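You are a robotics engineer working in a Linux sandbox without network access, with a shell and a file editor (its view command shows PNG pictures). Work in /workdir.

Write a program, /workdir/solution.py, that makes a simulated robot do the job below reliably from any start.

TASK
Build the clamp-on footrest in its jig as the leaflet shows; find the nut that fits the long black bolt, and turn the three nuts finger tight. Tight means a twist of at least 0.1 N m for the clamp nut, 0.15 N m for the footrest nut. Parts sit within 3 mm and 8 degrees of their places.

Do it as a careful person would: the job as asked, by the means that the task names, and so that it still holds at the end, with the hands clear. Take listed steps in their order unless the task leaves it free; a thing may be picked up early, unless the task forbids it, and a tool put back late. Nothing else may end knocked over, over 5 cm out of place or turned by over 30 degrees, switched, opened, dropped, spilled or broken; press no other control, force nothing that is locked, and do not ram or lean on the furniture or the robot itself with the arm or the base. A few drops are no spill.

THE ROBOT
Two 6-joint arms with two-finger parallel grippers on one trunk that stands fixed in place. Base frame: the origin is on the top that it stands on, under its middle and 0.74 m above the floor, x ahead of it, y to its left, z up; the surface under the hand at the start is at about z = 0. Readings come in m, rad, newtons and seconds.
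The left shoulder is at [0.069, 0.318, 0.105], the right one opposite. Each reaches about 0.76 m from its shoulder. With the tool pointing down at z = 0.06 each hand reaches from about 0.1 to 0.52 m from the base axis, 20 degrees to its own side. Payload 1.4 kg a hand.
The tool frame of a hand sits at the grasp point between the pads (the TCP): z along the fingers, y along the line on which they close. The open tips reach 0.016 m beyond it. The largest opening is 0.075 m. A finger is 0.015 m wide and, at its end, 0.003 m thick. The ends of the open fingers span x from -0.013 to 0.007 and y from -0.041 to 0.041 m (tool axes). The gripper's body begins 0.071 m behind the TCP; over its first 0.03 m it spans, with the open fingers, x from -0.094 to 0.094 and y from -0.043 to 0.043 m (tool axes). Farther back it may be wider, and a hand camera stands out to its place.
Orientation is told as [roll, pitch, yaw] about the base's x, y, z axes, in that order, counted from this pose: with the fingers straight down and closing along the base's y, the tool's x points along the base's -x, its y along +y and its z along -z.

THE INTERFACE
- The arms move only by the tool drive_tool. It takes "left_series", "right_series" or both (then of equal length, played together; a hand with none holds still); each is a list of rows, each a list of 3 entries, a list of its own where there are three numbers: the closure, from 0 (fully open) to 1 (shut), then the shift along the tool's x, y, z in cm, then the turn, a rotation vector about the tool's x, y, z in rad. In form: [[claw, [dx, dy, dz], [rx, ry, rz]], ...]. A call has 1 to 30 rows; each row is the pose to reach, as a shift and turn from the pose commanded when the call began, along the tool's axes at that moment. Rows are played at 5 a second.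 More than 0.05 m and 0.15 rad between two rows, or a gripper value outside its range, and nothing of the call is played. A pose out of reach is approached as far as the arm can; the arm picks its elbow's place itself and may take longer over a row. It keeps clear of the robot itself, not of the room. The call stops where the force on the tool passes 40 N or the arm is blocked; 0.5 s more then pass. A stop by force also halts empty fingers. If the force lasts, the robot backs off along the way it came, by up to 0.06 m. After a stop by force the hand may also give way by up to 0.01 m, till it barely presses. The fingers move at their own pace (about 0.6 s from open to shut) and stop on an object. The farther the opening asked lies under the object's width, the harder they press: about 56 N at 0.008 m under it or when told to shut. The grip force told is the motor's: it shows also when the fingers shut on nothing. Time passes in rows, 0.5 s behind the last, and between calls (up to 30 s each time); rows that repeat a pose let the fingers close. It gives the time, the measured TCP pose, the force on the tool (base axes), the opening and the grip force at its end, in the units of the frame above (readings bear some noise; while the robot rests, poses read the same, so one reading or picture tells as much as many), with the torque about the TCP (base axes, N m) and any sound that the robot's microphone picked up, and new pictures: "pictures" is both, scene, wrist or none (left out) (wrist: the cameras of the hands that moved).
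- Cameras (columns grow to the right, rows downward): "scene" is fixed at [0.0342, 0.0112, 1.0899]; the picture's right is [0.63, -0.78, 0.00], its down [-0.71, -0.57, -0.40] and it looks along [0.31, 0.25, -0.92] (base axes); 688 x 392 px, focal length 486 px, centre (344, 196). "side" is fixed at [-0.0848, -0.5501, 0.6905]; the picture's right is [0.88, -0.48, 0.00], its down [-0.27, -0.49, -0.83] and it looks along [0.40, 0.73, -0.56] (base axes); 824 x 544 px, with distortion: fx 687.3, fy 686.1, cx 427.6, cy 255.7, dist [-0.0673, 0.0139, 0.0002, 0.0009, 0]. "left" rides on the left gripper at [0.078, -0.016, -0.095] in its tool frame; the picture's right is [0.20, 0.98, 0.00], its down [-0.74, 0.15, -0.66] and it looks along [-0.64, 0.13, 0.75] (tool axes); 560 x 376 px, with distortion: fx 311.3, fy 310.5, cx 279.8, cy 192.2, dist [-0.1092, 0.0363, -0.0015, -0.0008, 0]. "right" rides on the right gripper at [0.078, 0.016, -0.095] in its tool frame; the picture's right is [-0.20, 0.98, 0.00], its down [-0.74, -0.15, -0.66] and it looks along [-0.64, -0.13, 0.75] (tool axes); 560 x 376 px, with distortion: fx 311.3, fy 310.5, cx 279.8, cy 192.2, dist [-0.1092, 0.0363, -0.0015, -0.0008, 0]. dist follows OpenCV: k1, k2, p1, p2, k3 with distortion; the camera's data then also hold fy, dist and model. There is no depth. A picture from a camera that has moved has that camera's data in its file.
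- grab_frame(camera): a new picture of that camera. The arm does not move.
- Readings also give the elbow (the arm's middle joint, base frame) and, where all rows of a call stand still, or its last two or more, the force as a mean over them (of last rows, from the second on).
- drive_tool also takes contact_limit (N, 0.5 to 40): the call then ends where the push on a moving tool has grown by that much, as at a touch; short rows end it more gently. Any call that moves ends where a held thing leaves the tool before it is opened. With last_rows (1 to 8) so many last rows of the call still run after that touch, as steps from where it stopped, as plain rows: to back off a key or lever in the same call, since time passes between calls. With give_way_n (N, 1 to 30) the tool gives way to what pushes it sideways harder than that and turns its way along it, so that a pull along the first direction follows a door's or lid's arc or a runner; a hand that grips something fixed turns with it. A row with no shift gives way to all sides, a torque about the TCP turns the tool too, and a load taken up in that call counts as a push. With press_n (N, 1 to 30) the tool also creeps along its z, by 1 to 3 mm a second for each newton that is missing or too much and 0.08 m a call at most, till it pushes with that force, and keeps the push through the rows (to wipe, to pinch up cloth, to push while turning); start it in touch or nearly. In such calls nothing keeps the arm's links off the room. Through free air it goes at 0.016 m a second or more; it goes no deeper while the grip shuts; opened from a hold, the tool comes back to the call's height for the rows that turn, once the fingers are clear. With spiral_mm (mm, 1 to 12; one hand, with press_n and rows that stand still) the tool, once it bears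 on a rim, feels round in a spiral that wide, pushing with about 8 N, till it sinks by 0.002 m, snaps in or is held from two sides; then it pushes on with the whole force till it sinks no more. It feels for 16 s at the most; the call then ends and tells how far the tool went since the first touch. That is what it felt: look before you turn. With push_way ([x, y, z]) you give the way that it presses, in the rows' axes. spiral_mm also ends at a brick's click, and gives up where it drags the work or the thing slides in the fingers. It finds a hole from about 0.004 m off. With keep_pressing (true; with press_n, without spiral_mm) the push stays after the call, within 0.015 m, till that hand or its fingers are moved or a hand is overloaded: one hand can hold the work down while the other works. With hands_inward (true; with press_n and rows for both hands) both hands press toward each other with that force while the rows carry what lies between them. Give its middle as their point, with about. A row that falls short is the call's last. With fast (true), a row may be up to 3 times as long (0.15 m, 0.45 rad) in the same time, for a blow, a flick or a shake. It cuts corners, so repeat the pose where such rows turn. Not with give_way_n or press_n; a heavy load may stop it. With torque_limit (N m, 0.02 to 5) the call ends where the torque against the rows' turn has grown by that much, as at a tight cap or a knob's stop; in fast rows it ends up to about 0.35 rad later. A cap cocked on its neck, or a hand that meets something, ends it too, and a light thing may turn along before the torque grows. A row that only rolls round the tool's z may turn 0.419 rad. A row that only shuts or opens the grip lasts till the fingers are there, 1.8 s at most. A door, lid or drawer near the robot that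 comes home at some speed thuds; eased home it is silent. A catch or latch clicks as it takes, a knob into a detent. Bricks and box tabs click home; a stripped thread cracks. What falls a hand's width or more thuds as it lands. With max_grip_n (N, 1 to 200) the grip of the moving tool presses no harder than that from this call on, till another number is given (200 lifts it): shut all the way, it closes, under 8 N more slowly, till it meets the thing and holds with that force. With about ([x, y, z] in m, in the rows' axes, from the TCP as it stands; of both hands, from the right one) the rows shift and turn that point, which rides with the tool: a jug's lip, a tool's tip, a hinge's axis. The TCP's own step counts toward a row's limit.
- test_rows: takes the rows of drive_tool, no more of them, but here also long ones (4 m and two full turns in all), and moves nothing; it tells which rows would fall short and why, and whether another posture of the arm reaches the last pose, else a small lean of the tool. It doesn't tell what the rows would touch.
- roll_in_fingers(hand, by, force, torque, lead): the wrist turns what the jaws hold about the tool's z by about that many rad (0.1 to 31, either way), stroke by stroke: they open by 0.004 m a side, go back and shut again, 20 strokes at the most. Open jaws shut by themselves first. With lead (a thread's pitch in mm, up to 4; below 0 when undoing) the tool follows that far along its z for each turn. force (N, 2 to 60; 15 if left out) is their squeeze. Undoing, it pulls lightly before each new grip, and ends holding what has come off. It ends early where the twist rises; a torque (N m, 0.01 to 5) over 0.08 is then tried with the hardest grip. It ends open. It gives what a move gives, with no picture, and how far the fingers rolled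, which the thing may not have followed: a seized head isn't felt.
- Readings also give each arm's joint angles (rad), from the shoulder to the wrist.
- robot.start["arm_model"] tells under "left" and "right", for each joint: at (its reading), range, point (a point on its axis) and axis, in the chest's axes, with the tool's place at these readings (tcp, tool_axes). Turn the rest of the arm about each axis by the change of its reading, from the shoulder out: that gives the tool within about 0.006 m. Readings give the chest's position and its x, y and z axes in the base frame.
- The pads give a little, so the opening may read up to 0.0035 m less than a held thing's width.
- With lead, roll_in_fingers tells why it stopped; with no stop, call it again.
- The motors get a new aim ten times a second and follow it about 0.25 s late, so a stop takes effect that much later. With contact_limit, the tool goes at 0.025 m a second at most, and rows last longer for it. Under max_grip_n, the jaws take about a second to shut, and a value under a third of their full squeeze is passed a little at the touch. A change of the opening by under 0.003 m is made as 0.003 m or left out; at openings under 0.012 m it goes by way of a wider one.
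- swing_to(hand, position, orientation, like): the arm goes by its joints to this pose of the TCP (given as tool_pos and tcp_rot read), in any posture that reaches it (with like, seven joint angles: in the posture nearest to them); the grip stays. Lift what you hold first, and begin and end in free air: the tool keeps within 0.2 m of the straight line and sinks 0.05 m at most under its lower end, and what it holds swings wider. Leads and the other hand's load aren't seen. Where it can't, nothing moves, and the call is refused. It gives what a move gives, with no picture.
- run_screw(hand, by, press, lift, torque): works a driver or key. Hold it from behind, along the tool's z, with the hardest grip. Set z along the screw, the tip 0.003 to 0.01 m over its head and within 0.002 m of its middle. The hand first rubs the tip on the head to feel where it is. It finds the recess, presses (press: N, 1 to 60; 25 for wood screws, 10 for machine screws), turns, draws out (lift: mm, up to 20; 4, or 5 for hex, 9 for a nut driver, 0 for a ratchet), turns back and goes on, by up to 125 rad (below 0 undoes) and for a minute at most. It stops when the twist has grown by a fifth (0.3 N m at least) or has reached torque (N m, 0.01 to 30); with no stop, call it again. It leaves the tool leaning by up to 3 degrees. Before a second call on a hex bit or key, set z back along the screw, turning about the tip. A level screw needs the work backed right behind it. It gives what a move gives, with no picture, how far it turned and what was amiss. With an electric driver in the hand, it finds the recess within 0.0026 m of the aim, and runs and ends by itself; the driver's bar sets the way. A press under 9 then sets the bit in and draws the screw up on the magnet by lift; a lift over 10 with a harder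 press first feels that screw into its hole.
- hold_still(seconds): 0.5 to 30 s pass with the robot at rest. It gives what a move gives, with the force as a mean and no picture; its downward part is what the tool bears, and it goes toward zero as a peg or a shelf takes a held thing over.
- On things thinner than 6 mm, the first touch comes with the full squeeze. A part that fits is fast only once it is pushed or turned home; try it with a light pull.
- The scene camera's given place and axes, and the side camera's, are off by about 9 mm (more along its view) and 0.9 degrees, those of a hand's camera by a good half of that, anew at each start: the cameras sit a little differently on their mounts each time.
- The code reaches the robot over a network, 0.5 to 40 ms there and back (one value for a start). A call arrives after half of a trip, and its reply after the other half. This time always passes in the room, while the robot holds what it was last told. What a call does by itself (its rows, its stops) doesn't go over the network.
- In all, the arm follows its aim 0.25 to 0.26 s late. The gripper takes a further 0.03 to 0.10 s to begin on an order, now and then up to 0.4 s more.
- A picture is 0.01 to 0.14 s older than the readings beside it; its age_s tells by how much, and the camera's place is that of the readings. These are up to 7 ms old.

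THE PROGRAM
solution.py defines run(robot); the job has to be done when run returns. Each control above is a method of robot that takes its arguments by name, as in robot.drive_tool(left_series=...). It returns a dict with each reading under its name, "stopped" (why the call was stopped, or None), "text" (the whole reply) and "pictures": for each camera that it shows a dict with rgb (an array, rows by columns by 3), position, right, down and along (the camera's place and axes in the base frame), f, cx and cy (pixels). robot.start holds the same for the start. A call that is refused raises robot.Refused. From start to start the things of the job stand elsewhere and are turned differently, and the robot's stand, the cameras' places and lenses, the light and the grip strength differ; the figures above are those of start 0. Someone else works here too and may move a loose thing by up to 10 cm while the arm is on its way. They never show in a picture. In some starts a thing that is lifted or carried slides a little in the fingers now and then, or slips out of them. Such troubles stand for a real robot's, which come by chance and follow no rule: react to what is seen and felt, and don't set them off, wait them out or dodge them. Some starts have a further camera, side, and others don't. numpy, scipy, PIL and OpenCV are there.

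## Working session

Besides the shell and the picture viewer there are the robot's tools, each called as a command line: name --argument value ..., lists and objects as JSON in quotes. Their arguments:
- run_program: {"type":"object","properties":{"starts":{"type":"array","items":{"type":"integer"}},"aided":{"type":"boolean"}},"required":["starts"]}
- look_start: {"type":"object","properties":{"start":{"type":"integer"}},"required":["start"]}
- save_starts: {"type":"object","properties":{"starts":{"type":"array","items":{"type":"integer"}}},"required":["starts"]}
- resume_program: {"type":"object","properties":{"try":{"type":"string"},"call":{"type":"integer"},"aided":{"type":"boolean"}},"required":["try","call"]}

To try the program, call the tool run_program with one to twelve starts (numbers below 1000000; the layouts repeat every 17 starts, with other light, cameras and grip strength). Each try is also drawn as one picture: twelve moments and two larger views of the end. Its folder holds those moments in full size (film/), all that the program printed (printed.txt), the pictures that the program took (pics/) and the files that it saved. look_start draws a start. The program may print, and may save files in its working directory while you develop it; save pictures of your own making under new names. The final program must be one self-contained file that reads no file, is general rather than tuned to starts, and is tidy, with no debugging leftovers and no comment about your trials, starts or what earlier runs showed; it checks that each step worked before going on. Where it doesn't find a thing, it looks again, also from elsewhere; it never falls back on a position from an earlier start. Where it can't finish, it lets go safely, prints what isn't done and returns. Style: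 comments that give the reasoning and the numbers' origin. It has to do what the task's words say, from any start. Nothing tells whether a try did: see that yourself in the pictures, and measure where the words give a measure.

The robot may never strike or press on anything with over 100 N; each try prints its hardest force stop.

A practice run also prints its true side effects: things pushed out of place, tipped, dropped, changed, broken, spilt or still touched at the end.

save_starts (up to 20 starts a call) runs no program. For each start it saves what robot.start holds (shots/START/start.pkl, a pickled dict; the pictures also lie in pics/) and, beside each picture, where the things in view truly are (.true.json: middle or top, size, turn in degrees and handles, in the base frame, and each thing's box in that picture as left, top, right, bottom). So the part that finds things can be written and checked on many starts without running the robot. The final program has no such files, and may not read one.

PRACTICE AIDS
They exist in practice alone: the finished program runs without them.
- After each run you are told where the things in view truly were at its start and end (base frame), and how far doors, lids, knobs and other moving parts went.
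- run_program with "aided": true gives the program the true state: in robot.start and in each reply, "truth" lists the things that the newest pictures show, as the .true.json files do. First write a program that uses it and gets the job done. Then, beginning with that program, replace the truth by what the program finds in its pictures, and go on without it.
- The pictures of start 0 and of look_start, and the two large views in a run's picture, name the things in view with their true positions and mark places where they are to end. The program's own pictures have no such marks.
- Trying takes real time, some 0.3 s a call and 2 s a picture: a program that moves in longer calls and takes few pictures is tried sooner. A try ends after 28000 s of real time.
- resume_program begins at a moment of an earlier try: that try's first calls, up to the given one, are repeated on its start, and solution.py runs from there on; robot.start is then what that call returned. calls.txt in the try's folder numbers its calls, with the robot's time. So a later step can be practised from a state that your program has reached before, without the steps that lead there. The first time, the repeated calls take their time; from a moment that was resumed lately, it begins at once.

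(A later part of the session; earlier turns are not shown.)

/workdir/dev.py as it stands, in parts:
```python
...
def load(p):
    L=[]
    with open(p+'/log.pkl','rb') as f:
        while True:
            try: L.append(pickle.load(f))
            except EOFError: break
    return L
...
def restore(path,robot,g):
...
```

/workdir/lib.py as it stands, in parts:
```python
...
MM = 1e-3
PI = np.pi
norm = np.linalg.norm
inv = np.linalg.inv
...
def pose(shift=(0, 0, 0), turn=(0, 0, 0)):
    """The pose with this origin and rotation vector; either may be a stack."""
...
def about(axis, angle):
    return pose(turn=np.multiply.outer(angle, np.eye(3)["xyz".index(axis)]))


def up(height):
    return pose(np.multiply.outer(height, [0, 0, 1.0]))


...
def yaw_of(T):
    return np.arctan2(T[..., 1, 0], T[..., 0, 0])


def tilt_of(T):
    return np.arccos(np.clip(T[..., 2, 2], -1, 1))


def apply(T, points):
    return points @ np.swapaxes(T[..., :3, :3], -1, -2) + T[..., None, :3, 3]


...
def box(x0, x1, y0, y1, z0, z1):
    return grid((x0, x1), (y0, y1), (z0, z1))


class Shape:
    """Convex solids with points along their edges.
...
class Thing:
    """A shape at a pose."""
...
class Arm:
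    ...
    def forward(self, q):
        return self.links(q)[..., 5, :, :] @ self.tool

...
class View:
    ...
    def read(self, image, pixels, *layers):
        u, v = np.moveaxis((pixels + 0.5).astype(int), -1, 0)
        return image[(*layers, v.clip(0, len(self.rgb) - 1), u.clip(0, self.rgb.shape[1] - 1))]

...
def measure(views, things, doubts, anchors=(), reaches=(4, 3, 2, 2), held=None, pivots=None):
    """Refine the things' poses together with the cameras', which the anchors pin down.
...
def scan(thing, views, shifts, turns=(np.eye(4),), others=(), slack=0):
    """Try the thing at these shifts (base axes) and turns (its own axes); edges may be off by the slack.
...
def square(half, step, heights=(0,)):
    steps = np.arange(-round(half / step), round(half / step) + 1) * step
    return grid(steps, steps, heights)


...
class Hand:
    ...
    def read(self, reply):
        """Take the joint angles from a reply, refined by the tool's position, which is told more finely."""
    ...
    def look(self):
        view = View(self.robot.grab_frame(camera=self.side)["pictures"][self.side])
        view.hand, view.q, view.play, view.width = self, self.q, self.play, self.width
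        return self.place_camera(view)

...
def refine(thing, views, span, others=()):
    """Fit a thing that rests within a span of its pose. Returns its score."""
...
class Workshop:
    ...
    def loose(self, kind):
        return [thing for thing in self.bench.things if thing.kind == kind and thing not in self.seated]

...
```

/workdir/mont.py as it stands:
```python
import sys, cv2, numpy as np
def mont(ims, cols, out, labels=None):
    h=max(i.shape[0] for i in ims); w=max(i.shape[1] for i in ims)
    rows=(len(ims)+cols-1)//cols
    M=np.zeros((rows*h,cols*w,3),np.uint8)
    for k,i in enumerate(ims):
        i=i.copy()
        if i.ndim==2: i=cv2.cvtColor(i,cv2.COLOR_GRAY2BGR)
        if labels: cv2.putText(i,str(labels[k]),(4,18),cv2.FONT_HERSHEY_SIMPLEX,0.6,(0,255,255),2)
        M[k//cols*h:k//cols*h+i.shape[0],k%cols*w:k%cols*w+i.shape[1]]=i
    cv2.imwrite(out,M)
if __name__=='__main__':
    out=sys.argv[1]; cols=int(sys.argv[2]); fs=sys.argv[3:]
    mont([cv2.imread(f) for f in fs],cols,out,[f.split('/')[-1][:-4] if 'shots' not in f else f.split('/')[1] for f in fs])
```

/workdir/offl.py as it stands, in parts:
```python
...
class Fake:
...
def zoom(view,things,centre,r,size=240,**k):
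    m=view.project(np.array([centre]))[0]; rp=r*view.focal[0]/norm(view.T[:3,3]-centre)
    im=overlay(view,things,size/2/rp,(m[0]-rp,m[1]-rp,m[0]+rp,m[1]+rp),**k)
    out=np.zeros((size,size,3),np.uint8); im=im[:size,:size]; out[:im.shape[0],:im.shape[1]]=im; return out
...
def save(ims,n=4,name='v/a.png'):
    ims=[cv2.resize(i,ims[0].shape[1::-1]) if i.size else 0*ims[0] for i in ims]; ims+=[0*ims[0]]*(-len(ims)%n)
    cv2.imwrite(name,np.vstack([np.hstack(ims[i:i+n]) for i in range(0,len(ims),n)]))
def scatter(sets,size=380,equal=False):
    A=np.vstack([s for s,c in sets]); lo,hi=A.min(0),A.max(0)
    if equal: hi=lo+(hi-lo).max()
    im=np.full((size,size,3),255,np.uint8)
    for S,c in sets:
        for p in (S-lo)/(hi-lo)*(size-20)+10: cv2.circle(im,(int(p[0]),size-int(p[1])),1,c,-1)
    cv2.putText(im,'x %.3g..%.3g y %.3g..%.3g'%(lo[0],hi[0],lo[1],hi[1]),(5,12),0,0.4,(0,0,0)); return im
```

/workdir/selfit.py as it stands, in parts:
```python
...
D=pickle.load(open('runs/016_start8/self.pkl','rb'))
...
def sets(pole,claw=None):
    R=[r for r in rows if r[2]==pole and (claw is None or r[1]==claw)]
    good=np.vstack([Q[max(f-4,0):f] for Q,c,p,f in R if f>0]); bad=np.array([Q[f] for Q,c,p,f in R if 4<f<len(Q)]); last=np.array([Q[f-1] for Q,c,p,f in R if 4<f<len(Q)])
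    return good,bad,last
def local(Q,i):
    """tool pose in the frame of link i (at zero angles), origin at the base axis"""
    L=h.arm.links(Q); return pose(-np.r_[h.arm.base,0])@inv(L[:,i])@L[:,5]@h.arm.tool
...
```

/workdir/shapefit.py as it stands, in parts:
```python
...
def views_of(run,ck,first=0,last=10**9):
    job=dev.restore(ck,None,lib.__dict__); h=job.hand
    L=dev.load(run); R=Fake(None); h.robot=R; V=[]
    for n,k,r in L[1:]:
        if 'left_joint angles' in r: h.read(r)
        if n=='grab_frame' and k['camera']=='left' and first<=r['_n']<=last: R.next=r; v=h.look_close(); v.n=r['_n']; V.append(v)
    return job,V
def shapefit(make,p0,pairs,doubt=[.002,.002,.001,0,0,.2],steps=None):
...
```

```bash
cd /workdir; cat > t7.py <<'E'
from selfit import *
from scipy.optimize import least_squares
R=[r for r in rows if not r[2]]
good=np.vstack([Q[max(f-8,4):f] for Q,c,p,f in R if f>4]); _,bad,last=sets(False)
print([t[:300] for Q,c,p,t in D[:2]])
L={k:[local(S,i) for i in (0,1)] for k,S in (('g',good),('b',bad),('l',last))}
pts=(h.arm.points-np.r_[h.arm.base,0])*1000
def seg(P,a,b):
    t=np.clip((P-a)@(b-a)/((b-a)@(b-a)),0,1); return norm(P-a-t[...,None]*(b-a),axis=-1)
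S0=np.array([[0,42,10,5],[0,-42,10,5],[-5,48,-30,10],[-5,-48,-30,10],[0,48,-70,12],[0,-48,-70,12],[-85,40,-80,12],[-85,-40,-80,12],[85,-36,-100,20],[85,5,-100,20],[80,-16,-120,20],[-44,0,-120,35]],float)
def gap(k,x):
    S=x[8:].reshape(-1,4); P0=apply(L[k][0],S[:,:3]*MM)*1000; P1=apply(L[k][1],S[:,:3]*MM)*1000
    return np.stack([seg(P0,np.array([0,0,0.0]),np.array([0,0,x[0]]))-x[1],seg(P1,pts[1],pts[2])-x[2],seg(P1,pts[1]+(0,-x[3],0),pts[1]+(0,x[3],0))-x[4],seg(P1,pts[2]+(0,-x[3],0),pts[2]+(0,x[3],0))-x[5]],1)-S[:,3]
x0=np.r_[60,45,35,15,45,45,0,0,S0.ravel()]
def res(x,s):
    g=lambda k:-s*np.log(np.exp(-np.minimum(gap(k,x),60)/s).sum((1,2)))
    a,b,c=g('g'),g('b'),g('l')
    return np.r_[np.minimum(a,0)*0.7,(b+c)/2,(x-x0)/8]
x=x0
for s in (3,1,0.3):
    x=least_squares(res,x,args=(s,),loss='soft_l1',f_scale=1.5,max_nfev=25).x
    b=gap('b',x).min((1,2)); a=gap('g',x).min((1,2)); print(np.percentile(b,[1,10,50,90,97,99,100]),np.percentile(a,[0,1,5]))
print(x[:8]); print(x[8:].reshape(-1,4)); B=gap('b',x); print(np.bincount(B.reshape(len(B),-1).argmin(1),minlength=B[0].size).reshape(4,-1))
np.save('selfx.npy',x); print(bad[b>8],b[b>8])
E
timeout 550 python3 t7.py
```

```text
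["left hand would fall short: row 5, 6, 7, 8, 9, 10, 11, 12, 13, 14, 15, 16, 17, 18, 19, 20, 21, 22, 23, 24, 25, 26, 27, 28, 29 (row 5: the arm would meet the robot's body; short by 0.059 m and 5.568 rad; no clear posture reaches the last pose from here)", 'every row is in reach']
[-9.44 -4.58  0.7  26.21 36.95 44.61 91.83] [-11.8   -2.95   0.39]
[-10.11  -5.38  -0.12  25.36  36.    43.56  91.63] [-12.02  -3.61  -0.34]
[-10.14  -5.41  -0.15  25.31  35.95  43.48  91.64] [-12.    -3.64  -0.39]
[59.16 44.3  39.07  0.   45.95 45.    0.    0.  ]
[[   3.55   37.67    9.19    6.05]
 [   1.91  -37.01   10.46    5.83]
 [  -6.31   47.58  -41.55   14.96]
 [  -3.71  -42.38  -39.38   16.41]
 [   1.14   61.7   -69.01    6.27]
 [  -6.9   -58.41  -63.89   14.08]
 [ -81.4    32.   -104.71   54.37]
 [ -90.16  -48.64  -55.51   28.56]
 [  85.96  -38.96 -106.6     1.52]
 [ 153.53    2.45 -111.39  -33.04]
 [  78.17  -16.12 -111.28   19.59]
 [ -44.4   -12.17 -120.96   37.77]]
[[ 32  10   0   0   0   0   0   1   4   0   4   0]
 [  0   0   0   0   0   3   1   0  66  25 129   0]
 [ 37  21 112  58 146 170  21  11  19   1  93   1]
 [  0   0   0   0   0   0   0   0   0   0   0   0]]
[[ 0.74 -0.06  2.43  1.08  1.12  0.63]
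 [ 1.46 -0.38  2.53  1.    1.72 -1.21]
 [-1.31  0.15  2.5   1.09  0.97  0.83]
 ...
 [ 1.43 -0.47  2.56  0.96  1.93  1.16]
 [-0.73  0.07  2.3   1.29  1.78 -1.15]
 [ 1.47  0.1   2.36  1.11  1.96 -0.46]] [28.72 17.6  23.39 13.71  9.52 22.04 12.96 16.57  8.62 23.84 21.86 17.72 31.36 25.69 38.05 14.71 32.05 18.38 13.27 33.88 22.77 13.78 15.05 20.61 27.8  24.01 10.11 12.9  15.9  27.   45.1  21.73 29.58
 25.03 19.7  13.02 19.35 14.08 11.43 23.39  9.38 37.9  29.37 43.03 31.28 23.42 33.95  8.8  10.38 16.19 50.84 40.68 29.34 22.08 15.33 31.84 32.15 15.51 13.16 91.64 40.73 12.45 24.41  8.24 13.4   9.08
 15.79 10.67 20.94 16.74 13.56 36.16  9.22 29.04 35.16 13.05 17.99 26.37 17.84 13.67 12.16 20.01 35.57 26.54 27.5  17.48 15.27 14.   12.08 43.34 17.95 24.25 37.55 34.99 45.41 27.49 20.17 13.9  15.37
 13.41 11.02 18.77 22.11  9.78 21.71 24.93 18.44 35.23 13.45 10.5  25.01 24.55 14.04 13.07 24.23 16.28 15.69 18.65 46.7  25.38 45.02 20.62 28.79 25.5  26.7  10.91 32.15 31.92 42.54 30.52 21.03 27.02
 35.23 31.96  9.76 36.75 38.62 16.65 13.93  8.2  11.99 35.76 28.04 12.99 14.14 13.41  8.17  9.51 25.2  38.75 24.12 33.69 43.73 45.35 19.24 16.8  20.07  9.35 23.59 22.77 17.29 11.35 30.26 20.3  27.57
  8.71  8.82 29.67 29.21 17.01 28.26 39.14 18.08 29.39 20.21 20.24 24.93 15.58 32.6  18.25  9.61 25.01 29.19 30.87 22.93 13.77  9.91 46.13 18.05 16.34 32.78 19.39 17.82 22.94 27.09 20.78  8.54 12.57
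  8.47 28.07 29.   39.36 14.47 17.13 35.03 33.45 11.49 36.84 10.73 12.08 31.15 14.37 35.09 24.61 11.47 26.13 27.19 17.63 25.66 12.52 15.14 21.97 29.58 30.36 33.8  10.16 24.83 31.15  8.77 15.47 14.16
 22.13 30.29 41.73 14.42 37.62 29.41 21.77 10.75 13.33 12.98 14.82 18.53 21.03 13.67 33.2  41.55 14.27  8.3  35.93  9.75 20.9  31.49  9.65 25.22 16.5  15.28 30.   12.47 42.07 12.07 11.49 44.26 11.19
 17.13 18.67 17.1  14.07 27.86 10.68 16.6  33.14 24.79]
```

```bash
cd /workdir; cat > t8.py <<'E'
exec(open('t7.py').read().split("x=x0")[0].replace("print([t[:300] for Q,c,p,t in D[:2]])",""))
x=np.load('selfx.npy'); b=gap('b',x).min((1,2)); U=bad[b>8]; E=bad[b<=8]
G,R,Bl=(0,180,0),(0,0,255),(255,0,0); ims=[]
def P(S,p): return (apply(h.arm.forward(S),np.array([p]))[:,0]-np.r_[h.arm.base,0])*1000
for p in ((0,0,0),(0,0,-.18),(.078,-.016,-.095),(-.09,0,-.08)):
    ims.append(scatter([(P(S,p)[:,:2],c) for S,c in((good[::3],G),(E,Bl),(U,R))],330,True))
for p in ((0,0,0),(0,0,-.18),(.078,-.016,-.095),(-.09,0,-.08)):
    f=lambda S:np.c_[norm(P(S,p)[:,:2],axis=1),P(S,p)[:,2]]
    ims.append(scatter([(f(S),c) for S,c in((good[::3],G),(E,Bl),(U,R))],330,True))
for a,b_ in ((2,3),(2,4),(2,5),(1,2)): ims.append(scatter([(S[:,[a,b_]],c) for S,c in((good[::3],G),(E,Bl),(U,R))],330))
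save(ims)
E
python3 t8.py
```

```text
(no output)
```

View /workdir/v/a.png

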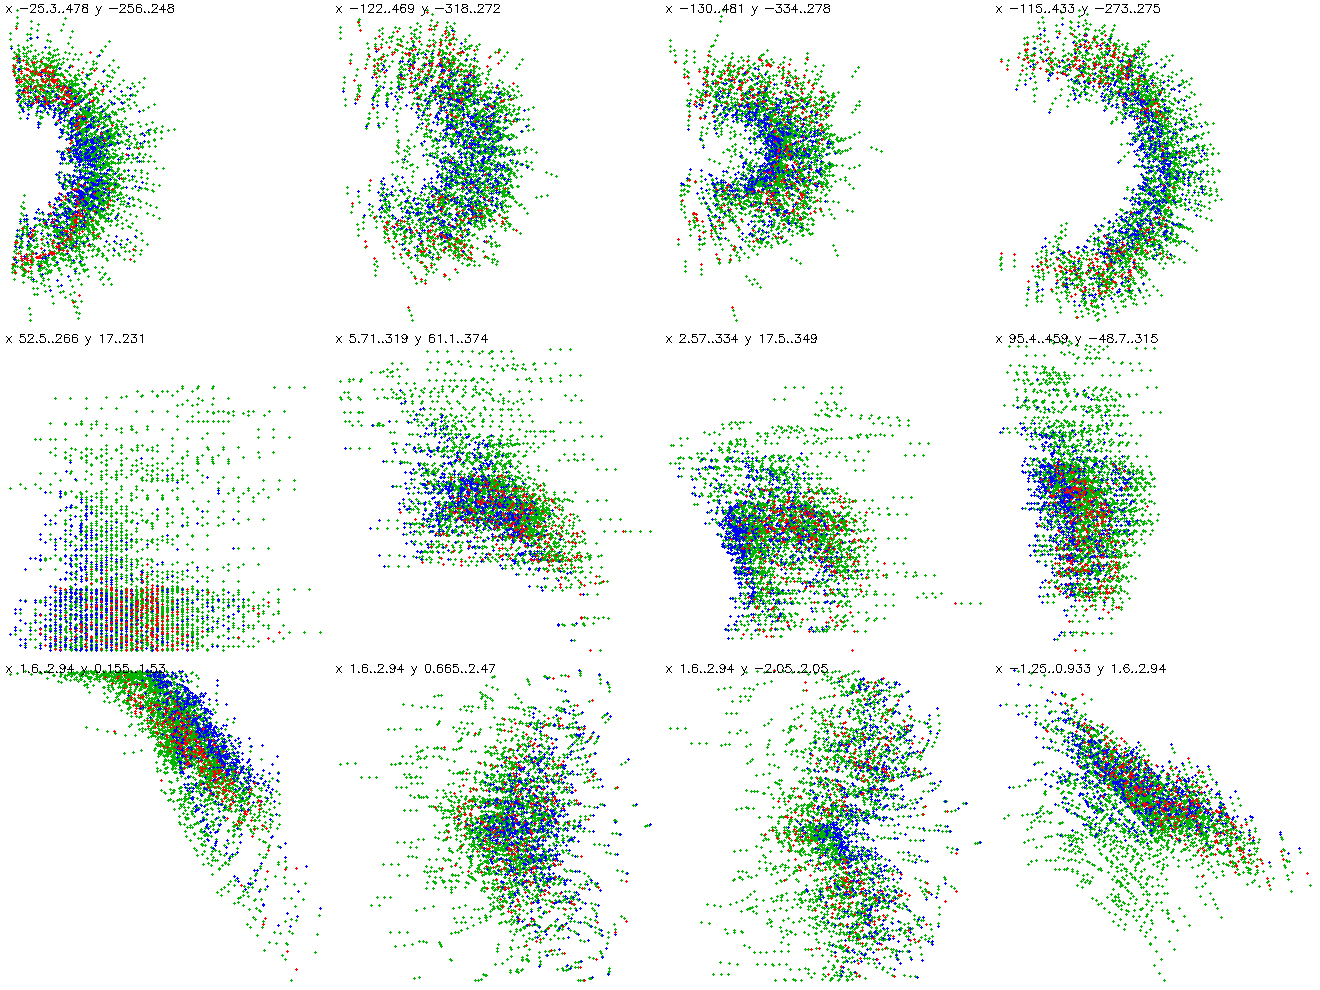

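```bash
cd /workdir; cat > t7.py <<'E'
from selfit import *
from scipy.optimize import least_squares
R=[r for r in rows if not r[2]]
good=np.vstack([Q[max(f-8,4):f] for Q,c,p,f in R if f>4]); _,bad,last=sets(False)
L={k:[local(S,i) for i in (0,1)]+[pose(-np.r_[h.arm.base,0])@h.arm.forward(S)] for k,S in (('g',good),('b',bad),('l',last))}
pts=(h.arm.points-np.r_[h.arm.base,0])*1000
def seg(P,a,b):
    t=np.clip((P-a)@(b-a)/((b-a)@(b-a)),0,1); return norm(P-a-t[...,None]*(b-a),axis=-1)
S0=np.array([[0,40,10,5],[0,-40,10,5],[-5,48,-30,10],[-5,-48,-30,10],[0,48,-70,12],[0,-48,-70,12],[-85,40,-80,12],[-85,-40,-80,12],[85,-36,-100,12],[85,5,-100,12],[80,-16,-120,20],[-44,0,-120,35],[0,0,10,5]],float)
def gap(k,x):
    S=x[10:].reshape(-1,4); P0,P1,P2=[apply(T,S[:,:3]*MM)*1000 for T in L[k]]
    return np.stack([seg(P0,np.array([0,0,0.0]),np.array([0,0,x[0]]))-x[1],seg(P1,pts[1],pts[2])-x[2],norm(P1-pts[1],axis=-1)-x[3],norm(np.maximum(abs(P2)-x[4:7],0),axis=-1)-x[7]],1)-S[:,3]
x0=np.r_[60,45,39,46,37,100,20,10,0,0,S0.ravel()]
def res(x,s):
    g=lambda k:-s*np.log(np.exp(-np.minimum(gap(k,x),60)/s).sum((1,2)))
    a,b,c=g('g'),g('b'),g('l')
    return np.r_[np.minimum(a,0)*0.7,(b+c)/2,(x-x0)/8]
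x=x0
for s in (2,0.3):
    x=least_squares(res,x,args=(s,),loss='soft_l1',f_scale=1.5,max_nfev=25).x
    b=gap('b',x).min((1,2)); a=gap('g',x).min((1,2)); print(np.percentile(b,[1,10,50,90,97,99,100]),np.percentile(a,[0,1,5]))
print(x[:8]); print(x[10:].reshape(-1,4)); B=gap('b',x); print(np.bincount(B.reshape(len(B),-1).argmin(1),minlength=B[0].size).reshape(4,-1))
np.save('selfx.npy',x); print((b>5).sum(), np.c_[bad,b,L['b'][2][:,:3,3]*1000][b>5][:14])
E
timeout 550 python3 t7.py
```

```text
[-2.4   0.33  2.14  2.53  2.53  3.82 29.31] [-0.65  2.02  2.02]
[-2.07  0.24  0.3   0.42  0.42  0.47  5.83] [-1.17  0.24  0.24]
[ 60.    30.    21.28  41.31 118.69 180.48 108.36  -9.25]
[[   1.97   37.67    8.25    8.78]
 [   2.74  -34.98   16.71    8.95]
 [ -43.57   47.23  -25.61    8.65]
 [  -4.82  -45.58  -31.36    8.75]
 [  -0.82   48.02  -69.52    8.51]
 [   3.13  -52.61  -67.16    8.76]
 [ -85.24   39.84  -80.29    8.71]
 [ -84.95  -40.34  -80.04    8.83]
 [  90.7   -18.06  -87.26    8.49]
 [  77.32    1.15 -103.12    2.96]
 [  97.19  -13.57 -106.29    9.01]
 [ -44.24    0.34 -120.47    8.68]
 [  -9.18    0.64   16.35    8.83]]
[[  1   1   0   0   0   0   0   0   0   0   0   0   0]
 [  0   0   0   0   0   0   0   0   2   0   0   0   0]
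 [ 12   9   4   1   4   4   0   0  19   5  26   0   0]
 [ 15 625   1   0   0   2   2   5   1   0 142   0  84]]
1 [[ -0.44  -0.38   2.4    1.03   1.54  -0.42   5.83 129.83  75.85  53.79]]
```

```bash
cd /workdir; python3 - <<'E'
s=open('t7.py').read()
s=s.replace("_,bad,last=sets(False)","_,bad,last=sets(False); K=np.concatenate([np.arange(f-max(f-8,4))[::-1] for Q,c,p,f in R if f>4])")
s=s.replace("np.minimum(a,0)*0.7,(b+c)/2,(x-x0)/8","np.minimum(a-1.2*K,0)*0.7,(b+c)/2,(x-x0)/np.r_[[2]*10,[3]*(len(x)-10)]")
s=s.replace("norm(np.maximum(abs(P2)-x[4:7],0),axis=-1)-x[7]","norm(np.maximum(abs(P2)-x[4:7],0),axis=-1)+np.minimum((abs(P2)-x[4:7]).max(-1),0)-x[7]")
open('t7.py','w').write(s)
E
timeout 550 python3 t7.py
```

```text
[-7.91 -3.9  -0.36  5.24  8.61 13.53 87.79] [-13.25  -1.84   1.08]
[-8.59 -4.22 -0.65  4.87  8.17 12.57 87.69] [-13.26  -2.28   0.75]
[60.04 41.86 39.64 44.   18.57 83.91 53.11 17.97]
[[   6.01   44.7     5.85    1.97]
 [   7.    -46.     11.04   -1.46]
 [  -1.58   43.49  -26.32   11.82]
 [  -8.13  -36.96  -19.47   16.71]
 [  -3.36   53.74  -63.08   14.18]
 [  -8.12  -44.87  -59.51   23.06]
 [ -50.9    42.98  -60.65   23.51]
 [ -70.21  -59.27  -58.4    11.85]
 [  86.44  -30.8  -113.99    7.38]
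 [  81.27  -11.85 -115.98   14.  ]
 [ 109.45  -11.91 -119.36   -4.94]
 [ -44.01   -0.01 -120.     34.99]
 [ -16.42   -4.34    7.42   -6.87]]
[[ 10   3   0   0   0   0   0   0   2   1   0   0   0]
 [  0   0   0   0   1   1   0   1  73  24  72   0   0]
 [ 28  17  39  29 122  98  15   8  24  23  11   0   0]
 [ 93  76  37  57  11  22  27  15  12   5   5   0   3]]
90 [[   1.46   -0.38    2.53    1.      1.72   -1.21    6.91   81.66 -134.43   34.33]
 [   1.14    0.09    2.38    1.32    1.9    -0.53    6.11  100.51  -40.43   57.21]
 [   0.52    0.15    2.36    1.21    1.29    0.38    5.33   49.9  -100.35   33.51]
 [  -1.19    0.45    2.16    1.37    1.57   -0.15    5.62   31.62   96.46   34.39]
 [  -0.93    0.46    2.14    1.47    1.52    0.49    6.69   84.2    62.91   49.34]
 [  -0.96   -0.29    2.61    1.      1.15    1.19   15.01  150.48   32.85   31.86]
 [  -1.73   -0.11    2.34    1.27    1.4     1.22    9.57   47.48  135.52   52.8 ]
 [   1.44   -0.38    2.49    1.07    1.74    1.9    11.61    8.58 -167.84   30.63]
 [  -0.45    0.51    2.23    1.46    1.7    -0.3     6.04   50.12   62.92   53.93]
 [  -1.92    0.58    2.12    1.4     1.45    0.11    8.03  -11.77  104.42   28.52]
 [  -0.66   -0.65    2.38    1.14    1.77    0.21    5.65   90.88  101.78   94.16]
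 [  -1.5     0.21    2.14    1.42    1.64   -0.05    7.82   -5.43  115.37   66.26]
 [   1.38    0.37    2.11    1.43    1.58    0.32   10.26   10.66 -115.08   51.18]
 [   0.45    0.28    2.23    1.38    1.33    0.83   10.55   67.87 -110.43   48.81]]
```

```bash
cd /workdir; python3 - <<'E'
s=open('t7.py').read()
s=s.replace(s[s.index("S0=np.array"):s.index("def gap")],"S0=np.array([[5,45,8,2],[-5,41,-23,14],[-6,50,-61,18],[-60,50,-60,17],[83,-16,-115,14]],float)\n")
s=s.replace("S=x[10:].reshape(-1,4);","S=x[10:].reshape(-1,4); S=np.vstack([S,S[:4]*(1,-1,1,1)]);")
s=s.replace("x0=np.r_[60,45,39,46,37,100,20,10,","x0=np.r_[60,42,40,44,10,80,40,28,").replace("[2]*10,[3]*","[4]*10,[4]*")
open('t7.py','w').write(s)
E
timeout 550 python3 t7.py | head -16; cat t4.py
```

```text
[-7.75 -3.93 -0.47  5.71  9.64 13.31 85.36] [-13.76  -1.95   0.89]
[-7.9  -4.11 -0.65  5.57  9.29 12.85 85.31] [-13.3   -1.98   0.66]
[60.   37.83 39.92 46.52 18.18 84.37 51.19 20.4 ]
[[   7.4    45.94   11.25   -3.77]
 [  -5.5    38.36  -22.55   14.3 ]
 [  -3.12   52.94  -61.62   12.24]
 [ -54.11   47.01  -57.71   17.16]
 [  81.97  -17.85 -114.19   16.09]]
[[  0   0   0   0   0   0   0   0   0]
 [  0   0   0   0 140   0   0   0   0]
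 [ 24  40 125  14  82  17  46  78  16]
 [ 89  58  13  26  23  77  65  10  22]]
110 [[   1.46   -0.38    2.53    1.      1.72   -1.21    7.71   81.66 -134.43   34.33]
 [   0.83    0.21    2.45    1.25    1.96   -0.86    7.65  118.45    9.46   39.6 ]
 [  -1.05   -0.06    2.34    1.1     1.1    -0.25    5.42  124.43   84.6    44.41]
 [  -0.91   -0.38    2.45    1.      1.78   -0.4     9.01   47.11  142.76   50.45]
from offl import *
import pickle
def start(l): return pickle.load(open(f'shots/{l}/start.pkl','rb'))
SEAT={'bolt':(POST_Y,45.7,0,20),'U-bolt':(U_Y,11.1,90,35),'tube':(U_Y,33.1,0,60),'saddle':(U_Y,39.3,90,42),'bracket':(1,53.3,-90,106),'clamp nut':(U_Y-LEG,59.3,0,25),'rubber':(POST_Y,59.3,0,100),'washer':(POST_Y,131.3,0,28),'footrest nut':(POST_Y,134.3,0,25)}
for l in list(range(17))[int(sys.argv[1])::2]:
    R=Fake(start(l)); hs=[Hand(R,s) for s in('left','right')]; B=Bench(hs); h=hs[0]; hs[1].q=np.array([-0.5,-0.3,1.75,1.2,PI/2,0])
    h.calibration[3]=float(sys.argv[2])
    T,J=truth(l); jig=pose(J); TT=true_things('start%d'%l,jig)
    B.leaflets=[Thing('leaflet',pose((max(J[0]+.12,max(t.T[0,3] for t in TT)+.025),y,0))) for y in(-.21,.21,.63)]
    B.things=[Thing('jig',jig,JIG),Thing('rest',jig@pose((-.12,-.002,0))@about('z',PI/2))]+TT; o=[]; t0=time.time()
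    for k in['bolt','U-bolt','tube','saddle','bracket','clamp nut','clamp nut','rubber','washer','footrest nut']:
        t=[t for t in TT if t.kind==k][0]; TT.remove(t); y,z,yaw,hov=SEAT[k]
        if k=='bracket': t.T[2,3]=0.0101
        if k=='tube': t.T[2,3]=0.014
        elif k not in('bracket','U-bolt'): t.T[2,3]=0
        S=jig@pose((0,y*MM,z*MM))@about('z',np.radians(yaw))
        e=[raised(t.T@twins(k),np.array([0,5,20,35])*MM),raised(S@twins(k),np.r_[0,np.linspace(5,hov,5)]*MM)]
        p=plan_grip(B,h,k,e)
        o.append('%s %.1f(%.1f)'%(k[:3],p[0],-np.arctan2(-p[1][2,0],-p[1][2,2])) if p else '**'+k[:3]+('-rg' if plan_grip(B,h,k,e[:1]) else '-NO'))
        B.things.remove(t)
        t.T=S; B.things.append(t)
    print(l,'%.0fs'%(time.time()-t0),' '.join(o))
```

```bash
cd /workdir; cat > t8.py <<'E'
from selfit import *
good,bad,last=sets(True); print(len(good),len(bad))
S=np.array([(7,42,11,0),(-5,38,-23,14),(-3,53,-62,12),(-54,47,-58,17)],float); S=np.vstack([S,S*(1,-1,1,1),[82,-18,-114,16]])
def near(Q):
    P=apply(h.arm.forward(Q),S[:,:3]*MM)*1000; d=norm(P[...,:2],axis=2)-S[:,3]; k=d.argmin(1); p=P[np.arange(len(P)),k]
    return d.min(1),p,k
G,R=(0,180,0),(0,0,255); g,b=near(good),near(bad)
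save([scatter([(np.c_[g[0],g[1][:,2]],G),(np.c_[b[0],b[1][:,2]],R)],400),scatter([(g[1][:,:2],G),(b[1][:,:2],R)],400,True),scatter([(g[1][:,[0,2]],G),(b[1][:,[0,2]],R)],400,True)],3)
print(np.percentile(b[0],[5,25,50,75,90,97,100]))
E
python3 t8.py
```

```text
873 67
[ 9.45 21.66 35.   46.71 59.36 68.86 95.96]
```

View /workdir/v/a.png

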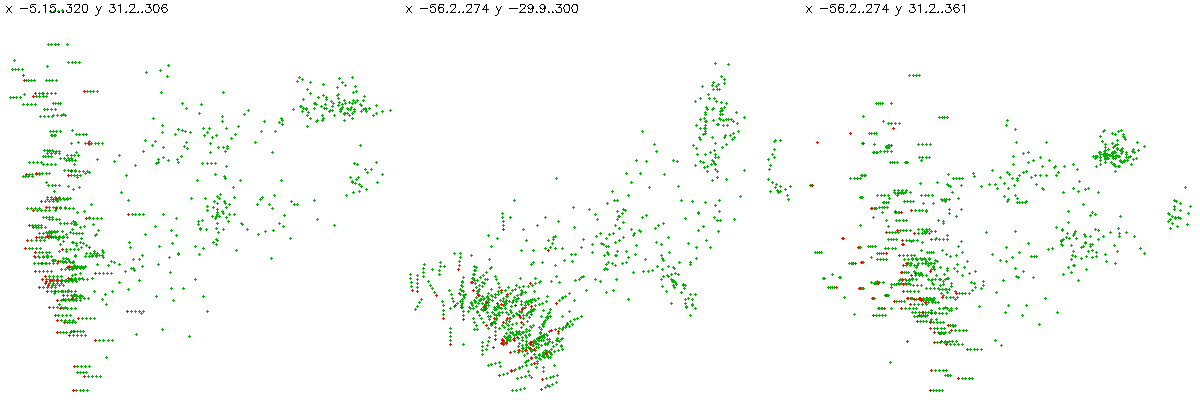

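```bash
cd /workdir; grep -E "inspect bracket|rest|bracket plan|TROUBLE" runs/015_start17/notes.txt runs/015_start23/notes.txt runs/015_start19/notes.txt runs/015_start22/notes.txt| head -30; python3 - <<'E'
import json,numpy as np
for l in range(17):
    seen={}
    for c in ['scene','side','left','right']:
        for t in json.load(open(f'/workdir/shots/{l}/pics/000_{c}.true.json'))['things']: seen[t['name']]=t
    if l==0: print([ (k,v['size']) for k,v in seen.items()])
    u=np.array(seen['clamp u-bolt']['centre'])
    print(l,*['%s %s yaw %.0f tilt %.0f |'%(k[-7:],np.round((np.array(seen[k]['centre'])-u*(1,1,0))*1000).tolist(),seen[k]['yaw'],seen[k]['tilt']) for k in('footrest bracket','footrest washer')],u[:2])
E
```

```text
runs/015_start17/notes.txt:inspect bracket [0.48 0.59 0.73] bracket [249.1,364.1,9.7] 0.45
runs/015_start17/notes.txt:rest 0.2 [-122.7,-5.7]
runs/015_start17/notes.txt:TROUBLE the jig cannot be seen from enough sides
runs/015_start17/notes.txt:inspect bracket [0.64 0.59 0.72] bracket [249.3,364.0,8.5] 0.44
runs/015_start17/notes.txt:TROUBLE the jig cannot be seen from enough sides
runs/015_start17/notes.txt:inspect bracket [0.64 0.59 0.68] bracket [249.2,364.2,7.6] 0.43
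runs/015_start17/notes.txt:TROUBLE the jig cannot be seen from enough sides
runs/015_start17/notes.txt:inspect bracket [0.63 0.55 0.69] bracket [249.3,363.8,8.4] 0.4
runs/015_start17/notes.txt:TROUBLE the jig cannot be seen from enough sides
runs/015_start17/notes.txt:inspect bracket [0.63 0.57 0.66] bracket [249.5,364.1,7.5] 0.37
runs/015_start17/notes.txt:TROUBLE the jig cannot be seen from enough sides
runs/015_start23/notes.txt:inspect bracket [0.48 0.58 0.78] bracket [251.7,158.2,7.2] 0.59
runs/015_start23/notes.txt:rest 0.21 [-125.3,-2.4]
runs/015_start23/notes.txt:TROUBLE the jig cannot be seen from enough sides
runs/015_start23/notes.txt:inspect bracket [0.54 0.56 0.78] bracket [251.0,158.2,8.8] 0.59
runs/015_start23/notes.txt:TROUBLE the jig cannot be seen from enough sides
runs/015_start23/notes.txt:inspect bracket [0.53 0.55 0.62] bracket [251.2,158.1,7.2] 0.39
runs/015_start23/notes.txt:TROUBLE the jig cannot be seen from enough sides
runs/015_start23/notes.txt:inspect bracket [0.54 0.56 0.6 ] bracket [250.8,158.4,7.0] 0.39
runs/015_start23/notes.txt:TROUBLE the jig cannot be seen from enough sides
runs/015_start23/notes.txt:inspect bracket [0.52 0.56 0.76] bracket [251.0,158.2,8.8] 0.59
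runs/015_start23/notes.txt:TROUBLE the jig cannot be seen from enough sides
runs/015_start19/notes.txt:inspect bracket [0.78 0.75 0.61] bracket [231.4,40.6,6.9] 0.1
runs/015_start19/notes.txt:rest 0.19 [-61.1,-102.2]
runs/015_start19/notes.txt:bracket plan 0.44 pitch -0.7 [13.6,0.0,12.0]
runs/015_start19/notes.txt:TROUBLE the bracket does not go in
runs/015_start22/notes.txt:inspect bracket [0.84 0.58 0.58] bracket [211.5,140.8,8.7] 0.09
runs/015_start22/notes.txt:rest 0.19 [-126.2,18.0]
runs/015_start22/notes.txt:bracket plan 1.01 pitch -0.6 [23.3,0.0,12.4]
runs/015_start22/notes.txt:inspect footrest nut [0. 0. 0. 0.] washer [111.3,235.8,0.0] 0.0
[('clamp u-bolt', [0.046, 0.008, 0.061]), ('long black footrest bolt', [0.019, 0.022, 0.105]), ('crash bar tube', [0.028, 0.11, 0.028]), ('clamp saddle', [0.058, 0.022, 0.014]), ('footrest bracket', [0.121, 0.03, 0.006]), ('footrest rubber', [0.034, 0.034, 0.072]), ('footrest washer', [0.032, 0.032, 0.003]), ('clamp nut', [0.018, 0.018, 0.011]), ('footrest nut', [0.026, 0.026, 0.014]), ('leaflet', [0.42, 0.193, 0.265]), ('warning bulb', [0.012, 0.012, 0.024]), ('large bezel', [0.058, 0.058, 0.014]), ('friction plate', [0.103, 0.103, 0.003])]
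0 bracket [18.0, -173.0, 11.0] yaw -84 tilt 25 |  washer [163.0, -311.0, 7.0] yaw -94 tilt 22 | [0.233 0.535]
1 bracket [0.0, -149.0, 13.0] yaw -88 tilt 0 |  washer [223.0, -234.0, 2.0] yaw -81 tilt 0 | [0.233 0.585]
2 bracket [-2.0, -240.0, 9.0] yaw -79 tilt 6 |  washer [202.0, -313.0, 2.0] yaw -62 tilt 0 | [0.233 0.285]
3 bracket [19.0, -246.0, 9.0] yaw -87 tilt 6 |  washer [157.0, -332.0, 2.0] yaw -100 tilt 0 | [0.233 0.385]
4 bracket [-2.0, -126.0, 12.0] yaw -84 tilt 7 |  washer [233.0, -274.0, 2.0] yaw -81 tilt 0 | [0.233 0.285]
5 bracket [-18.0, -246.0, 9.0] yaw -78 tilt 6 |  washer [159.0, -298.0, 10.0] yaw -129 tilt 32 | [0.233 0.385]
6 bracket [18.0, -124.0, 11.0] yaw -86 tilt 34 |  washer [142.0, -269.0, 2.0] yaw -87 tilt 0 | [0.233 0.285]
7 bracket [8.0, -267.0, 3.0] yaw -94 tilt 0 |  washer [237.0, -277.0, 2.0] yaw -119 tilt 0 | [0.233 0.585]
8 bracket [-4.0, -155.0, 13.0] yaw -99 tilt 0 |  washer [242.0, -299.0, 2.0] yaw -97 tilt 0 | [0.233 0.285]
9 bracket [-22.0, -236.0, 9.0] yaw -94 tilt 6 |  washer [149.0, -288.0, 8.0] yaw -90 tilt 27 | [0.233 0.285]
10 bracket [-5.0, -183.0, 12.0] yaw -108 tilt 7 |  washer [153.0, -339.0, 2.0] yaw -88 tilt 0 | [0.183 0.235]
11 bracket [9.0, -239.0, 9.0] yaw -76 tilt 6 |  washer [184.0, -318.0, 2.0] yaw -103 tilt 0 | [0.233 0.285]
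12 bracket [-29.0, -214.0, 10.0] yaw -79 tilt 32 |  washer [165.0, -339.0, 2.0] yaw -90 tilt 0 | [0.233 0.285]
13 bracket [2.0, -163.0, 13.0] yaw -89 tilt 0 |  washer [205.0, -255.0, 2.0] yaw -117 tilt 0 | [0.233 0.585]
14 bracket [6.0, -251.0, 8.0] yaw -94 tilt 5 |  washer [149.0, -334.0, 2.0] yaw -86 tilt 0 | [0.233 0.385]
15 bracket [3.0, -163.0, 13.0] yaw -95 tilt 0 |  washer [151.0, -325.0, 2.0] yaw -114 tilt 0 | [0.183 0.235]
16 bracket [-12.0, -154.0, 13.0] yaw -98 tilt 0 |  washer [161.0, -292.0, 12.0] yaw -94 tilt 0 | [0.183 0.235]
```

View /workdir/start0/pics/000_side.png

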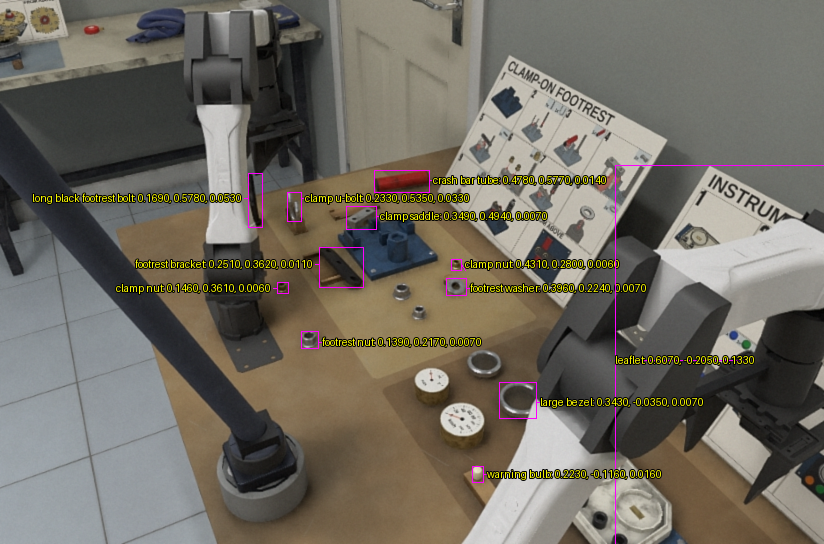

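```bash
cd /workdir; cat > t8.py <<'E'
from offl import *
ims=[]
for run,ck in (('015_start17','s4'),('015_start23','s4'),('015_start22','s4')):
    job=dev.restore(run+'/'+ck,None,lib.__dict__); n0=pickle.Unpickler
    call=int([l for l in open(f'runs/{run}/notes.txt') if l.startswith('checkpoint 4')][0].split()[-1])
    h=job.hand; R=Fake(None); h.robot=R; V=[]
    for n,k,r in dev.load('runs/'+run)[1:]:
        if r.get('_n',0)<=call: continue
        if 'left_joint angles' in r: h.read(r)
        if n=='grab_frame':
            R.next=r; V.append(h.look())
            if len(V)==3: break
    b=job.loose('bracket')[0]; rest=Thing('rest',job.jig.T@pose((-.12,-.002,0))@about('z',PI/2))
    ims+=[zoom(v,[] if i else [rest],(b.centre+rest.centre)/2,0.075,400,gam=0.6) for i,v in enumerate(V)]
save(ims,3)
E
python3 - <<'E'
import re
print(open('/workdir/build.py').read())
E
python3 t8.py
```

```text
"""python3 build.py [extra files]: concatenates src/*.py (and dev files) into solution.py"""
import sys,glob
src=''.join(open(f).read() for f in sorted(glob.glob('/workdir/src/*.py')))
open('/workdir/lib.py','w').write(src)
open('/workdir/solution.py','w').write(src+''.join(open(f).read() for f in sys.argv[1:]))
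```

View /workdir/v/a.png

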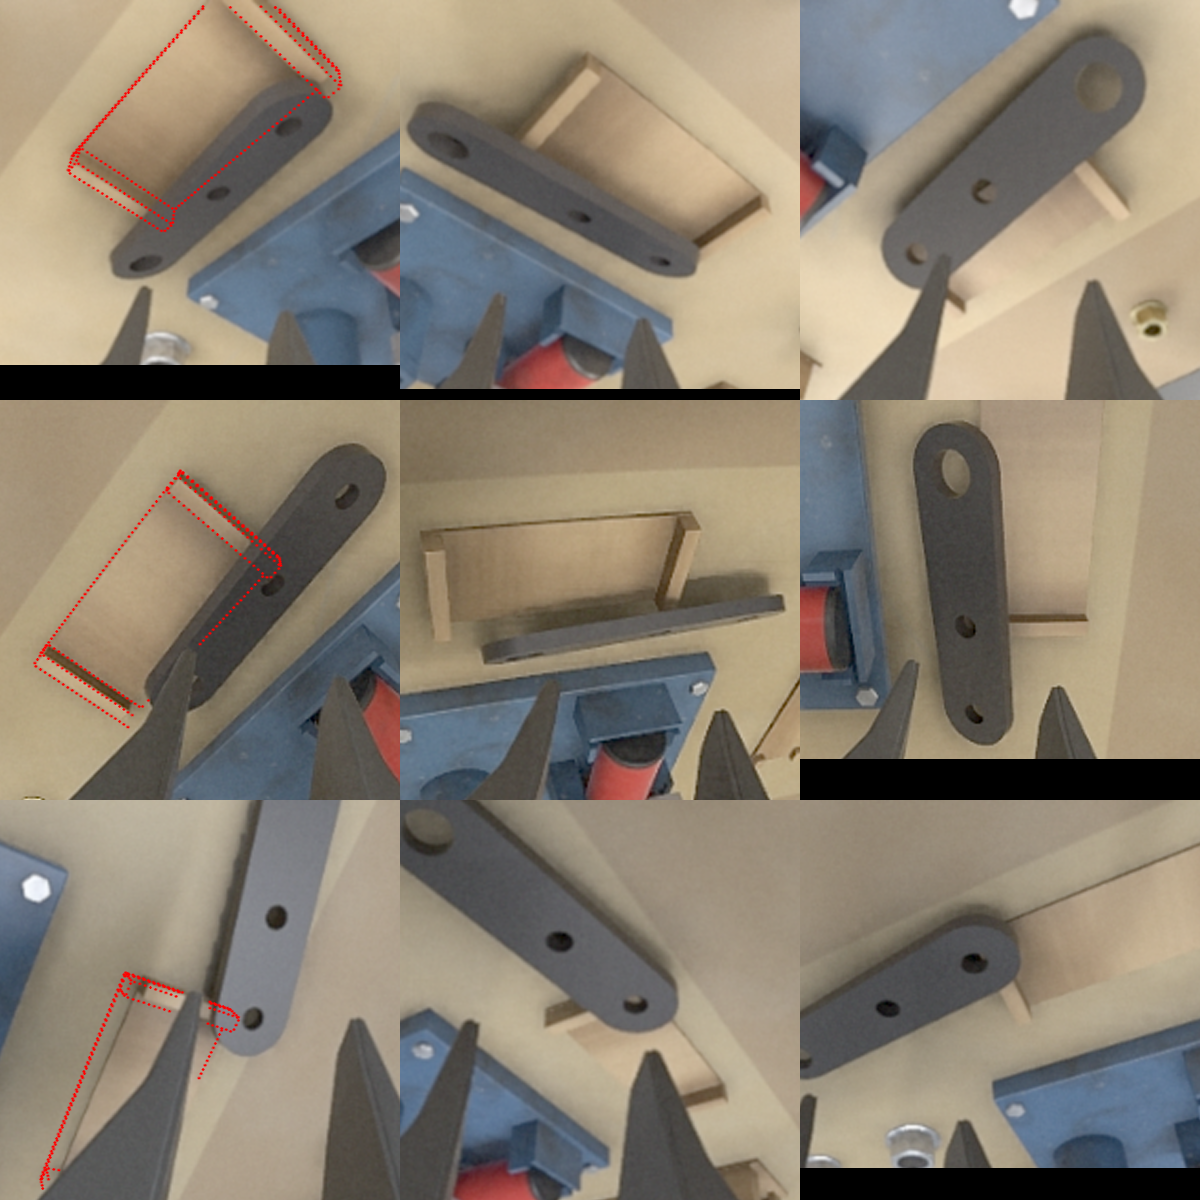

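```bash
cd /workdir; cat shapefit.py; cat t6.py | head -40
```

```text
from offl import *
from scipy.optimize import minimize
def views_of(run,ck,first=0,last=10**9):
    job=dev.restore(ck,None,lib.__dict__); h=job.hand
    L=dev.load(run); R=Fake(None); h.robot=R; V=[]
    for n,k,r in L[1:]:
        if 'left_joint angles' in r: h.read(r)
        if n=='grab_frame' and k['camera']=='left' and first<=r['_n']<=last: R.next=r; v=h.look_close(); v.n=r['_n']; V.append(v)
    return job,V
def shapefit(make,p0,pairs,doubt=[.002,.002,.001,0,0,.2],steps=None):
    def cost(p,keep=False):
        sh=make(*p); tot=0;n=0
        for i,(v,T) in enumerate(pairs):
            t=Thing('x',T,sh); t.T,_=locate(t,[v],doubt,(2,2))
            if keep: pairs[i]=(v,t.T)
            _,px,nm=v.edges(sh,inv(v.T)@t.T)
            sl=v.slopes(px,nm,np.array([0.,0.5]))[:,0]; tot+=(sl/(sl+5)).mean(); n+=1
        return -tot/n
    p=np.array(p0,float); print('start',cost(p,True))
    for step in (0.6,0.4,0.25,0.15):
        for j in range(len(p)):
            c=[cost(p+np.eye(len(p))[j]*step*d) for d in (-2,-1,0,1,2)]; p[j]+=step*(np.argmin(c)-2)
        print(p,cost(p,True))
    return p
from offl import *
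def redo(k,r,w):
    v=View(r['pictures']['left']); v.T=k['mount']; v.blind[RAIL_ROW:]=True
    v.screens=[(FINGER, inv(k['mount']) @ np.diag([1, s, 1, 1]) @ pose((0, w/2, 0))) for s in (-1, 1)]
    kind=k['part'][0]; t=Thing(kind,k['mount']@inv(k['view'])@k['part'][1],rubber_shape(w*1000,range(9,64,9)) if kind=='rubber' else None); v.load=t.shape
    return v,t
def sights2(run):
    L=dev.load(run); out=[]
    for i,(n,k,r) in enumerate(L):
        if 'left_width' in r: w=r['left_width']
        if n=='grab_frame': last=r
        if n=='note:sight': out.append((k,last,w))
    return out
if __name__=='__main__':
  ims=[]
  for s in (24,19,21,22):
    prev=None
    for i,(k,r,w) in enumerate(sights2('runs/015_start%d'%s)):
        if k['part'][0]!=prev: n=0
        prev=k['part'][0]; n+=1
        if n>2: continue
        v,t=redo(k,r,w); t0=time.time(); T,sc,slid=between_pads(t,v,np.eye(4),[]); pads=up(.008); off=inv(pads)@T@inv(t.T)@pads
        print(s,i,t.kind,'%.2f'%sc,slid,(off[:3,3]*1000).round(1),(turn_of(off)*1000).round(),'%.1fs'%(time.time()-t0))
        if slid: t.T=T; ims.append(zoom(v,[t],t.centre,t.shape.radius*1.2,300))
  save(ims)
```

```bash
cd /workdir; cat > t8.py <<'E'
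from shapefit import *
pairs=[]
for run in ('015_start17','015_start23','015_start22','015_start21'):
    call=int([l for l in open(f'runs/{run}/notes.txt') if l.startswith('checkpoint 4')][0].split()[-1])
    job,V=views_of('runs/'+run,run+'/s4',call); V=V[:3]
    b=job.loose('bracket')[0]; level=pose(b.centre*(1,1,0))@about('z',yaw_of(b.T))
    tries=[Thing('bracket',level@up(.006))]+[Thing('bracket',level@pose((0,0,.007),(a,0,0))) for a in(-.45,.45)]
    b=tries[np.argmax([refine(t,V,.007) for t in tries])]; b.T=measure(V,[b],[[.002]*3+[.1]*3])[0][0]
    print(run,b.T[:3,3]*1000,tilt_of(b.T))
    for v in V:
        v.screens.append((b.shape,inv(v.T)@b.T)); pairs.append((v,job.jig.T@pose((-.12,-.002,0))@about('z',PI/2)))
def make(L,W,w,H,t): return Shape([box(-L+w,L-w,-W,W,0,t)]+[box(s*(L-w),s*L,-W,W,0,H) for s in(-1,1)],step=2)
p=shapefit(make,[43,23,4,10,1.5],pairs,[.003,.003,.001,0,0,.02])
sh=make(*p); save([zoom(v,[Thing('x',T,sh)],T[:3,3],.06,300,gam=.6) for v,T in pairs])
print([round(scan(Thing('x',T,sh),[v],square(.001,.0005))[1],2) for v,T in pairs])
E
python3 t8.py
```

```text
015_start17 [249.59 363.46   9.31] 0.4484930683649299
015_start23 [256.92 159.72   1.42] 0.13784517213751452
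015_start22 [210.03 141.42   5.35] 0.027917658595070872
015_start21 [228.61 158.67  10.26] 0.08996952479643773Traceback (most recent call last):
  File "/workdir/t8.py", line 13, in <module>
    p=shapefit(make,[43,23,4,10,1.5],pairs,[.003,.003,.001,0,0,.02])
  File "/workdir/shapefit.py", line 19, in shapefit
    p=np.array(p0,float); print('start',cost(p,True))
                                        ~~~~^^^^^^^^
  File "/workdir/shapefit.py", line 17, in cost
    sl=v.slopes(px,nm,np.array([0.,0.5]))[:,0]; tot+=(sl/(sl+5)).mean(); n+=1
       ~~~~~~~~^^^^^^^^^^^^^^^^^^^^^^^^^^
  File "/workdir/lib.py", line 438, in slopes
    profile = profile + cv2.remap(self.image, at.astype(np.float32), None, cv2.INTER_CUBIC,
                        ~~~~~~~~~^^^^^^^^^^^^^^^^^^^^^^^^^^^^^^^^^^^^^^^^^^^^^^^^^^^^^^^^^^
                                  borderMode=cv2.BORDER_REPLICATE)
                                  ^^^^^^^^^^^^^^^^^^^^^^^^^^^^^^^^
cv2.error: OpenCV(4.12.0) /io/opencv/modules/imgproc/src/imgwarp.cpp:1703: error: (-215:Assertion failed) !_map1.empty() in function 'remap'
```

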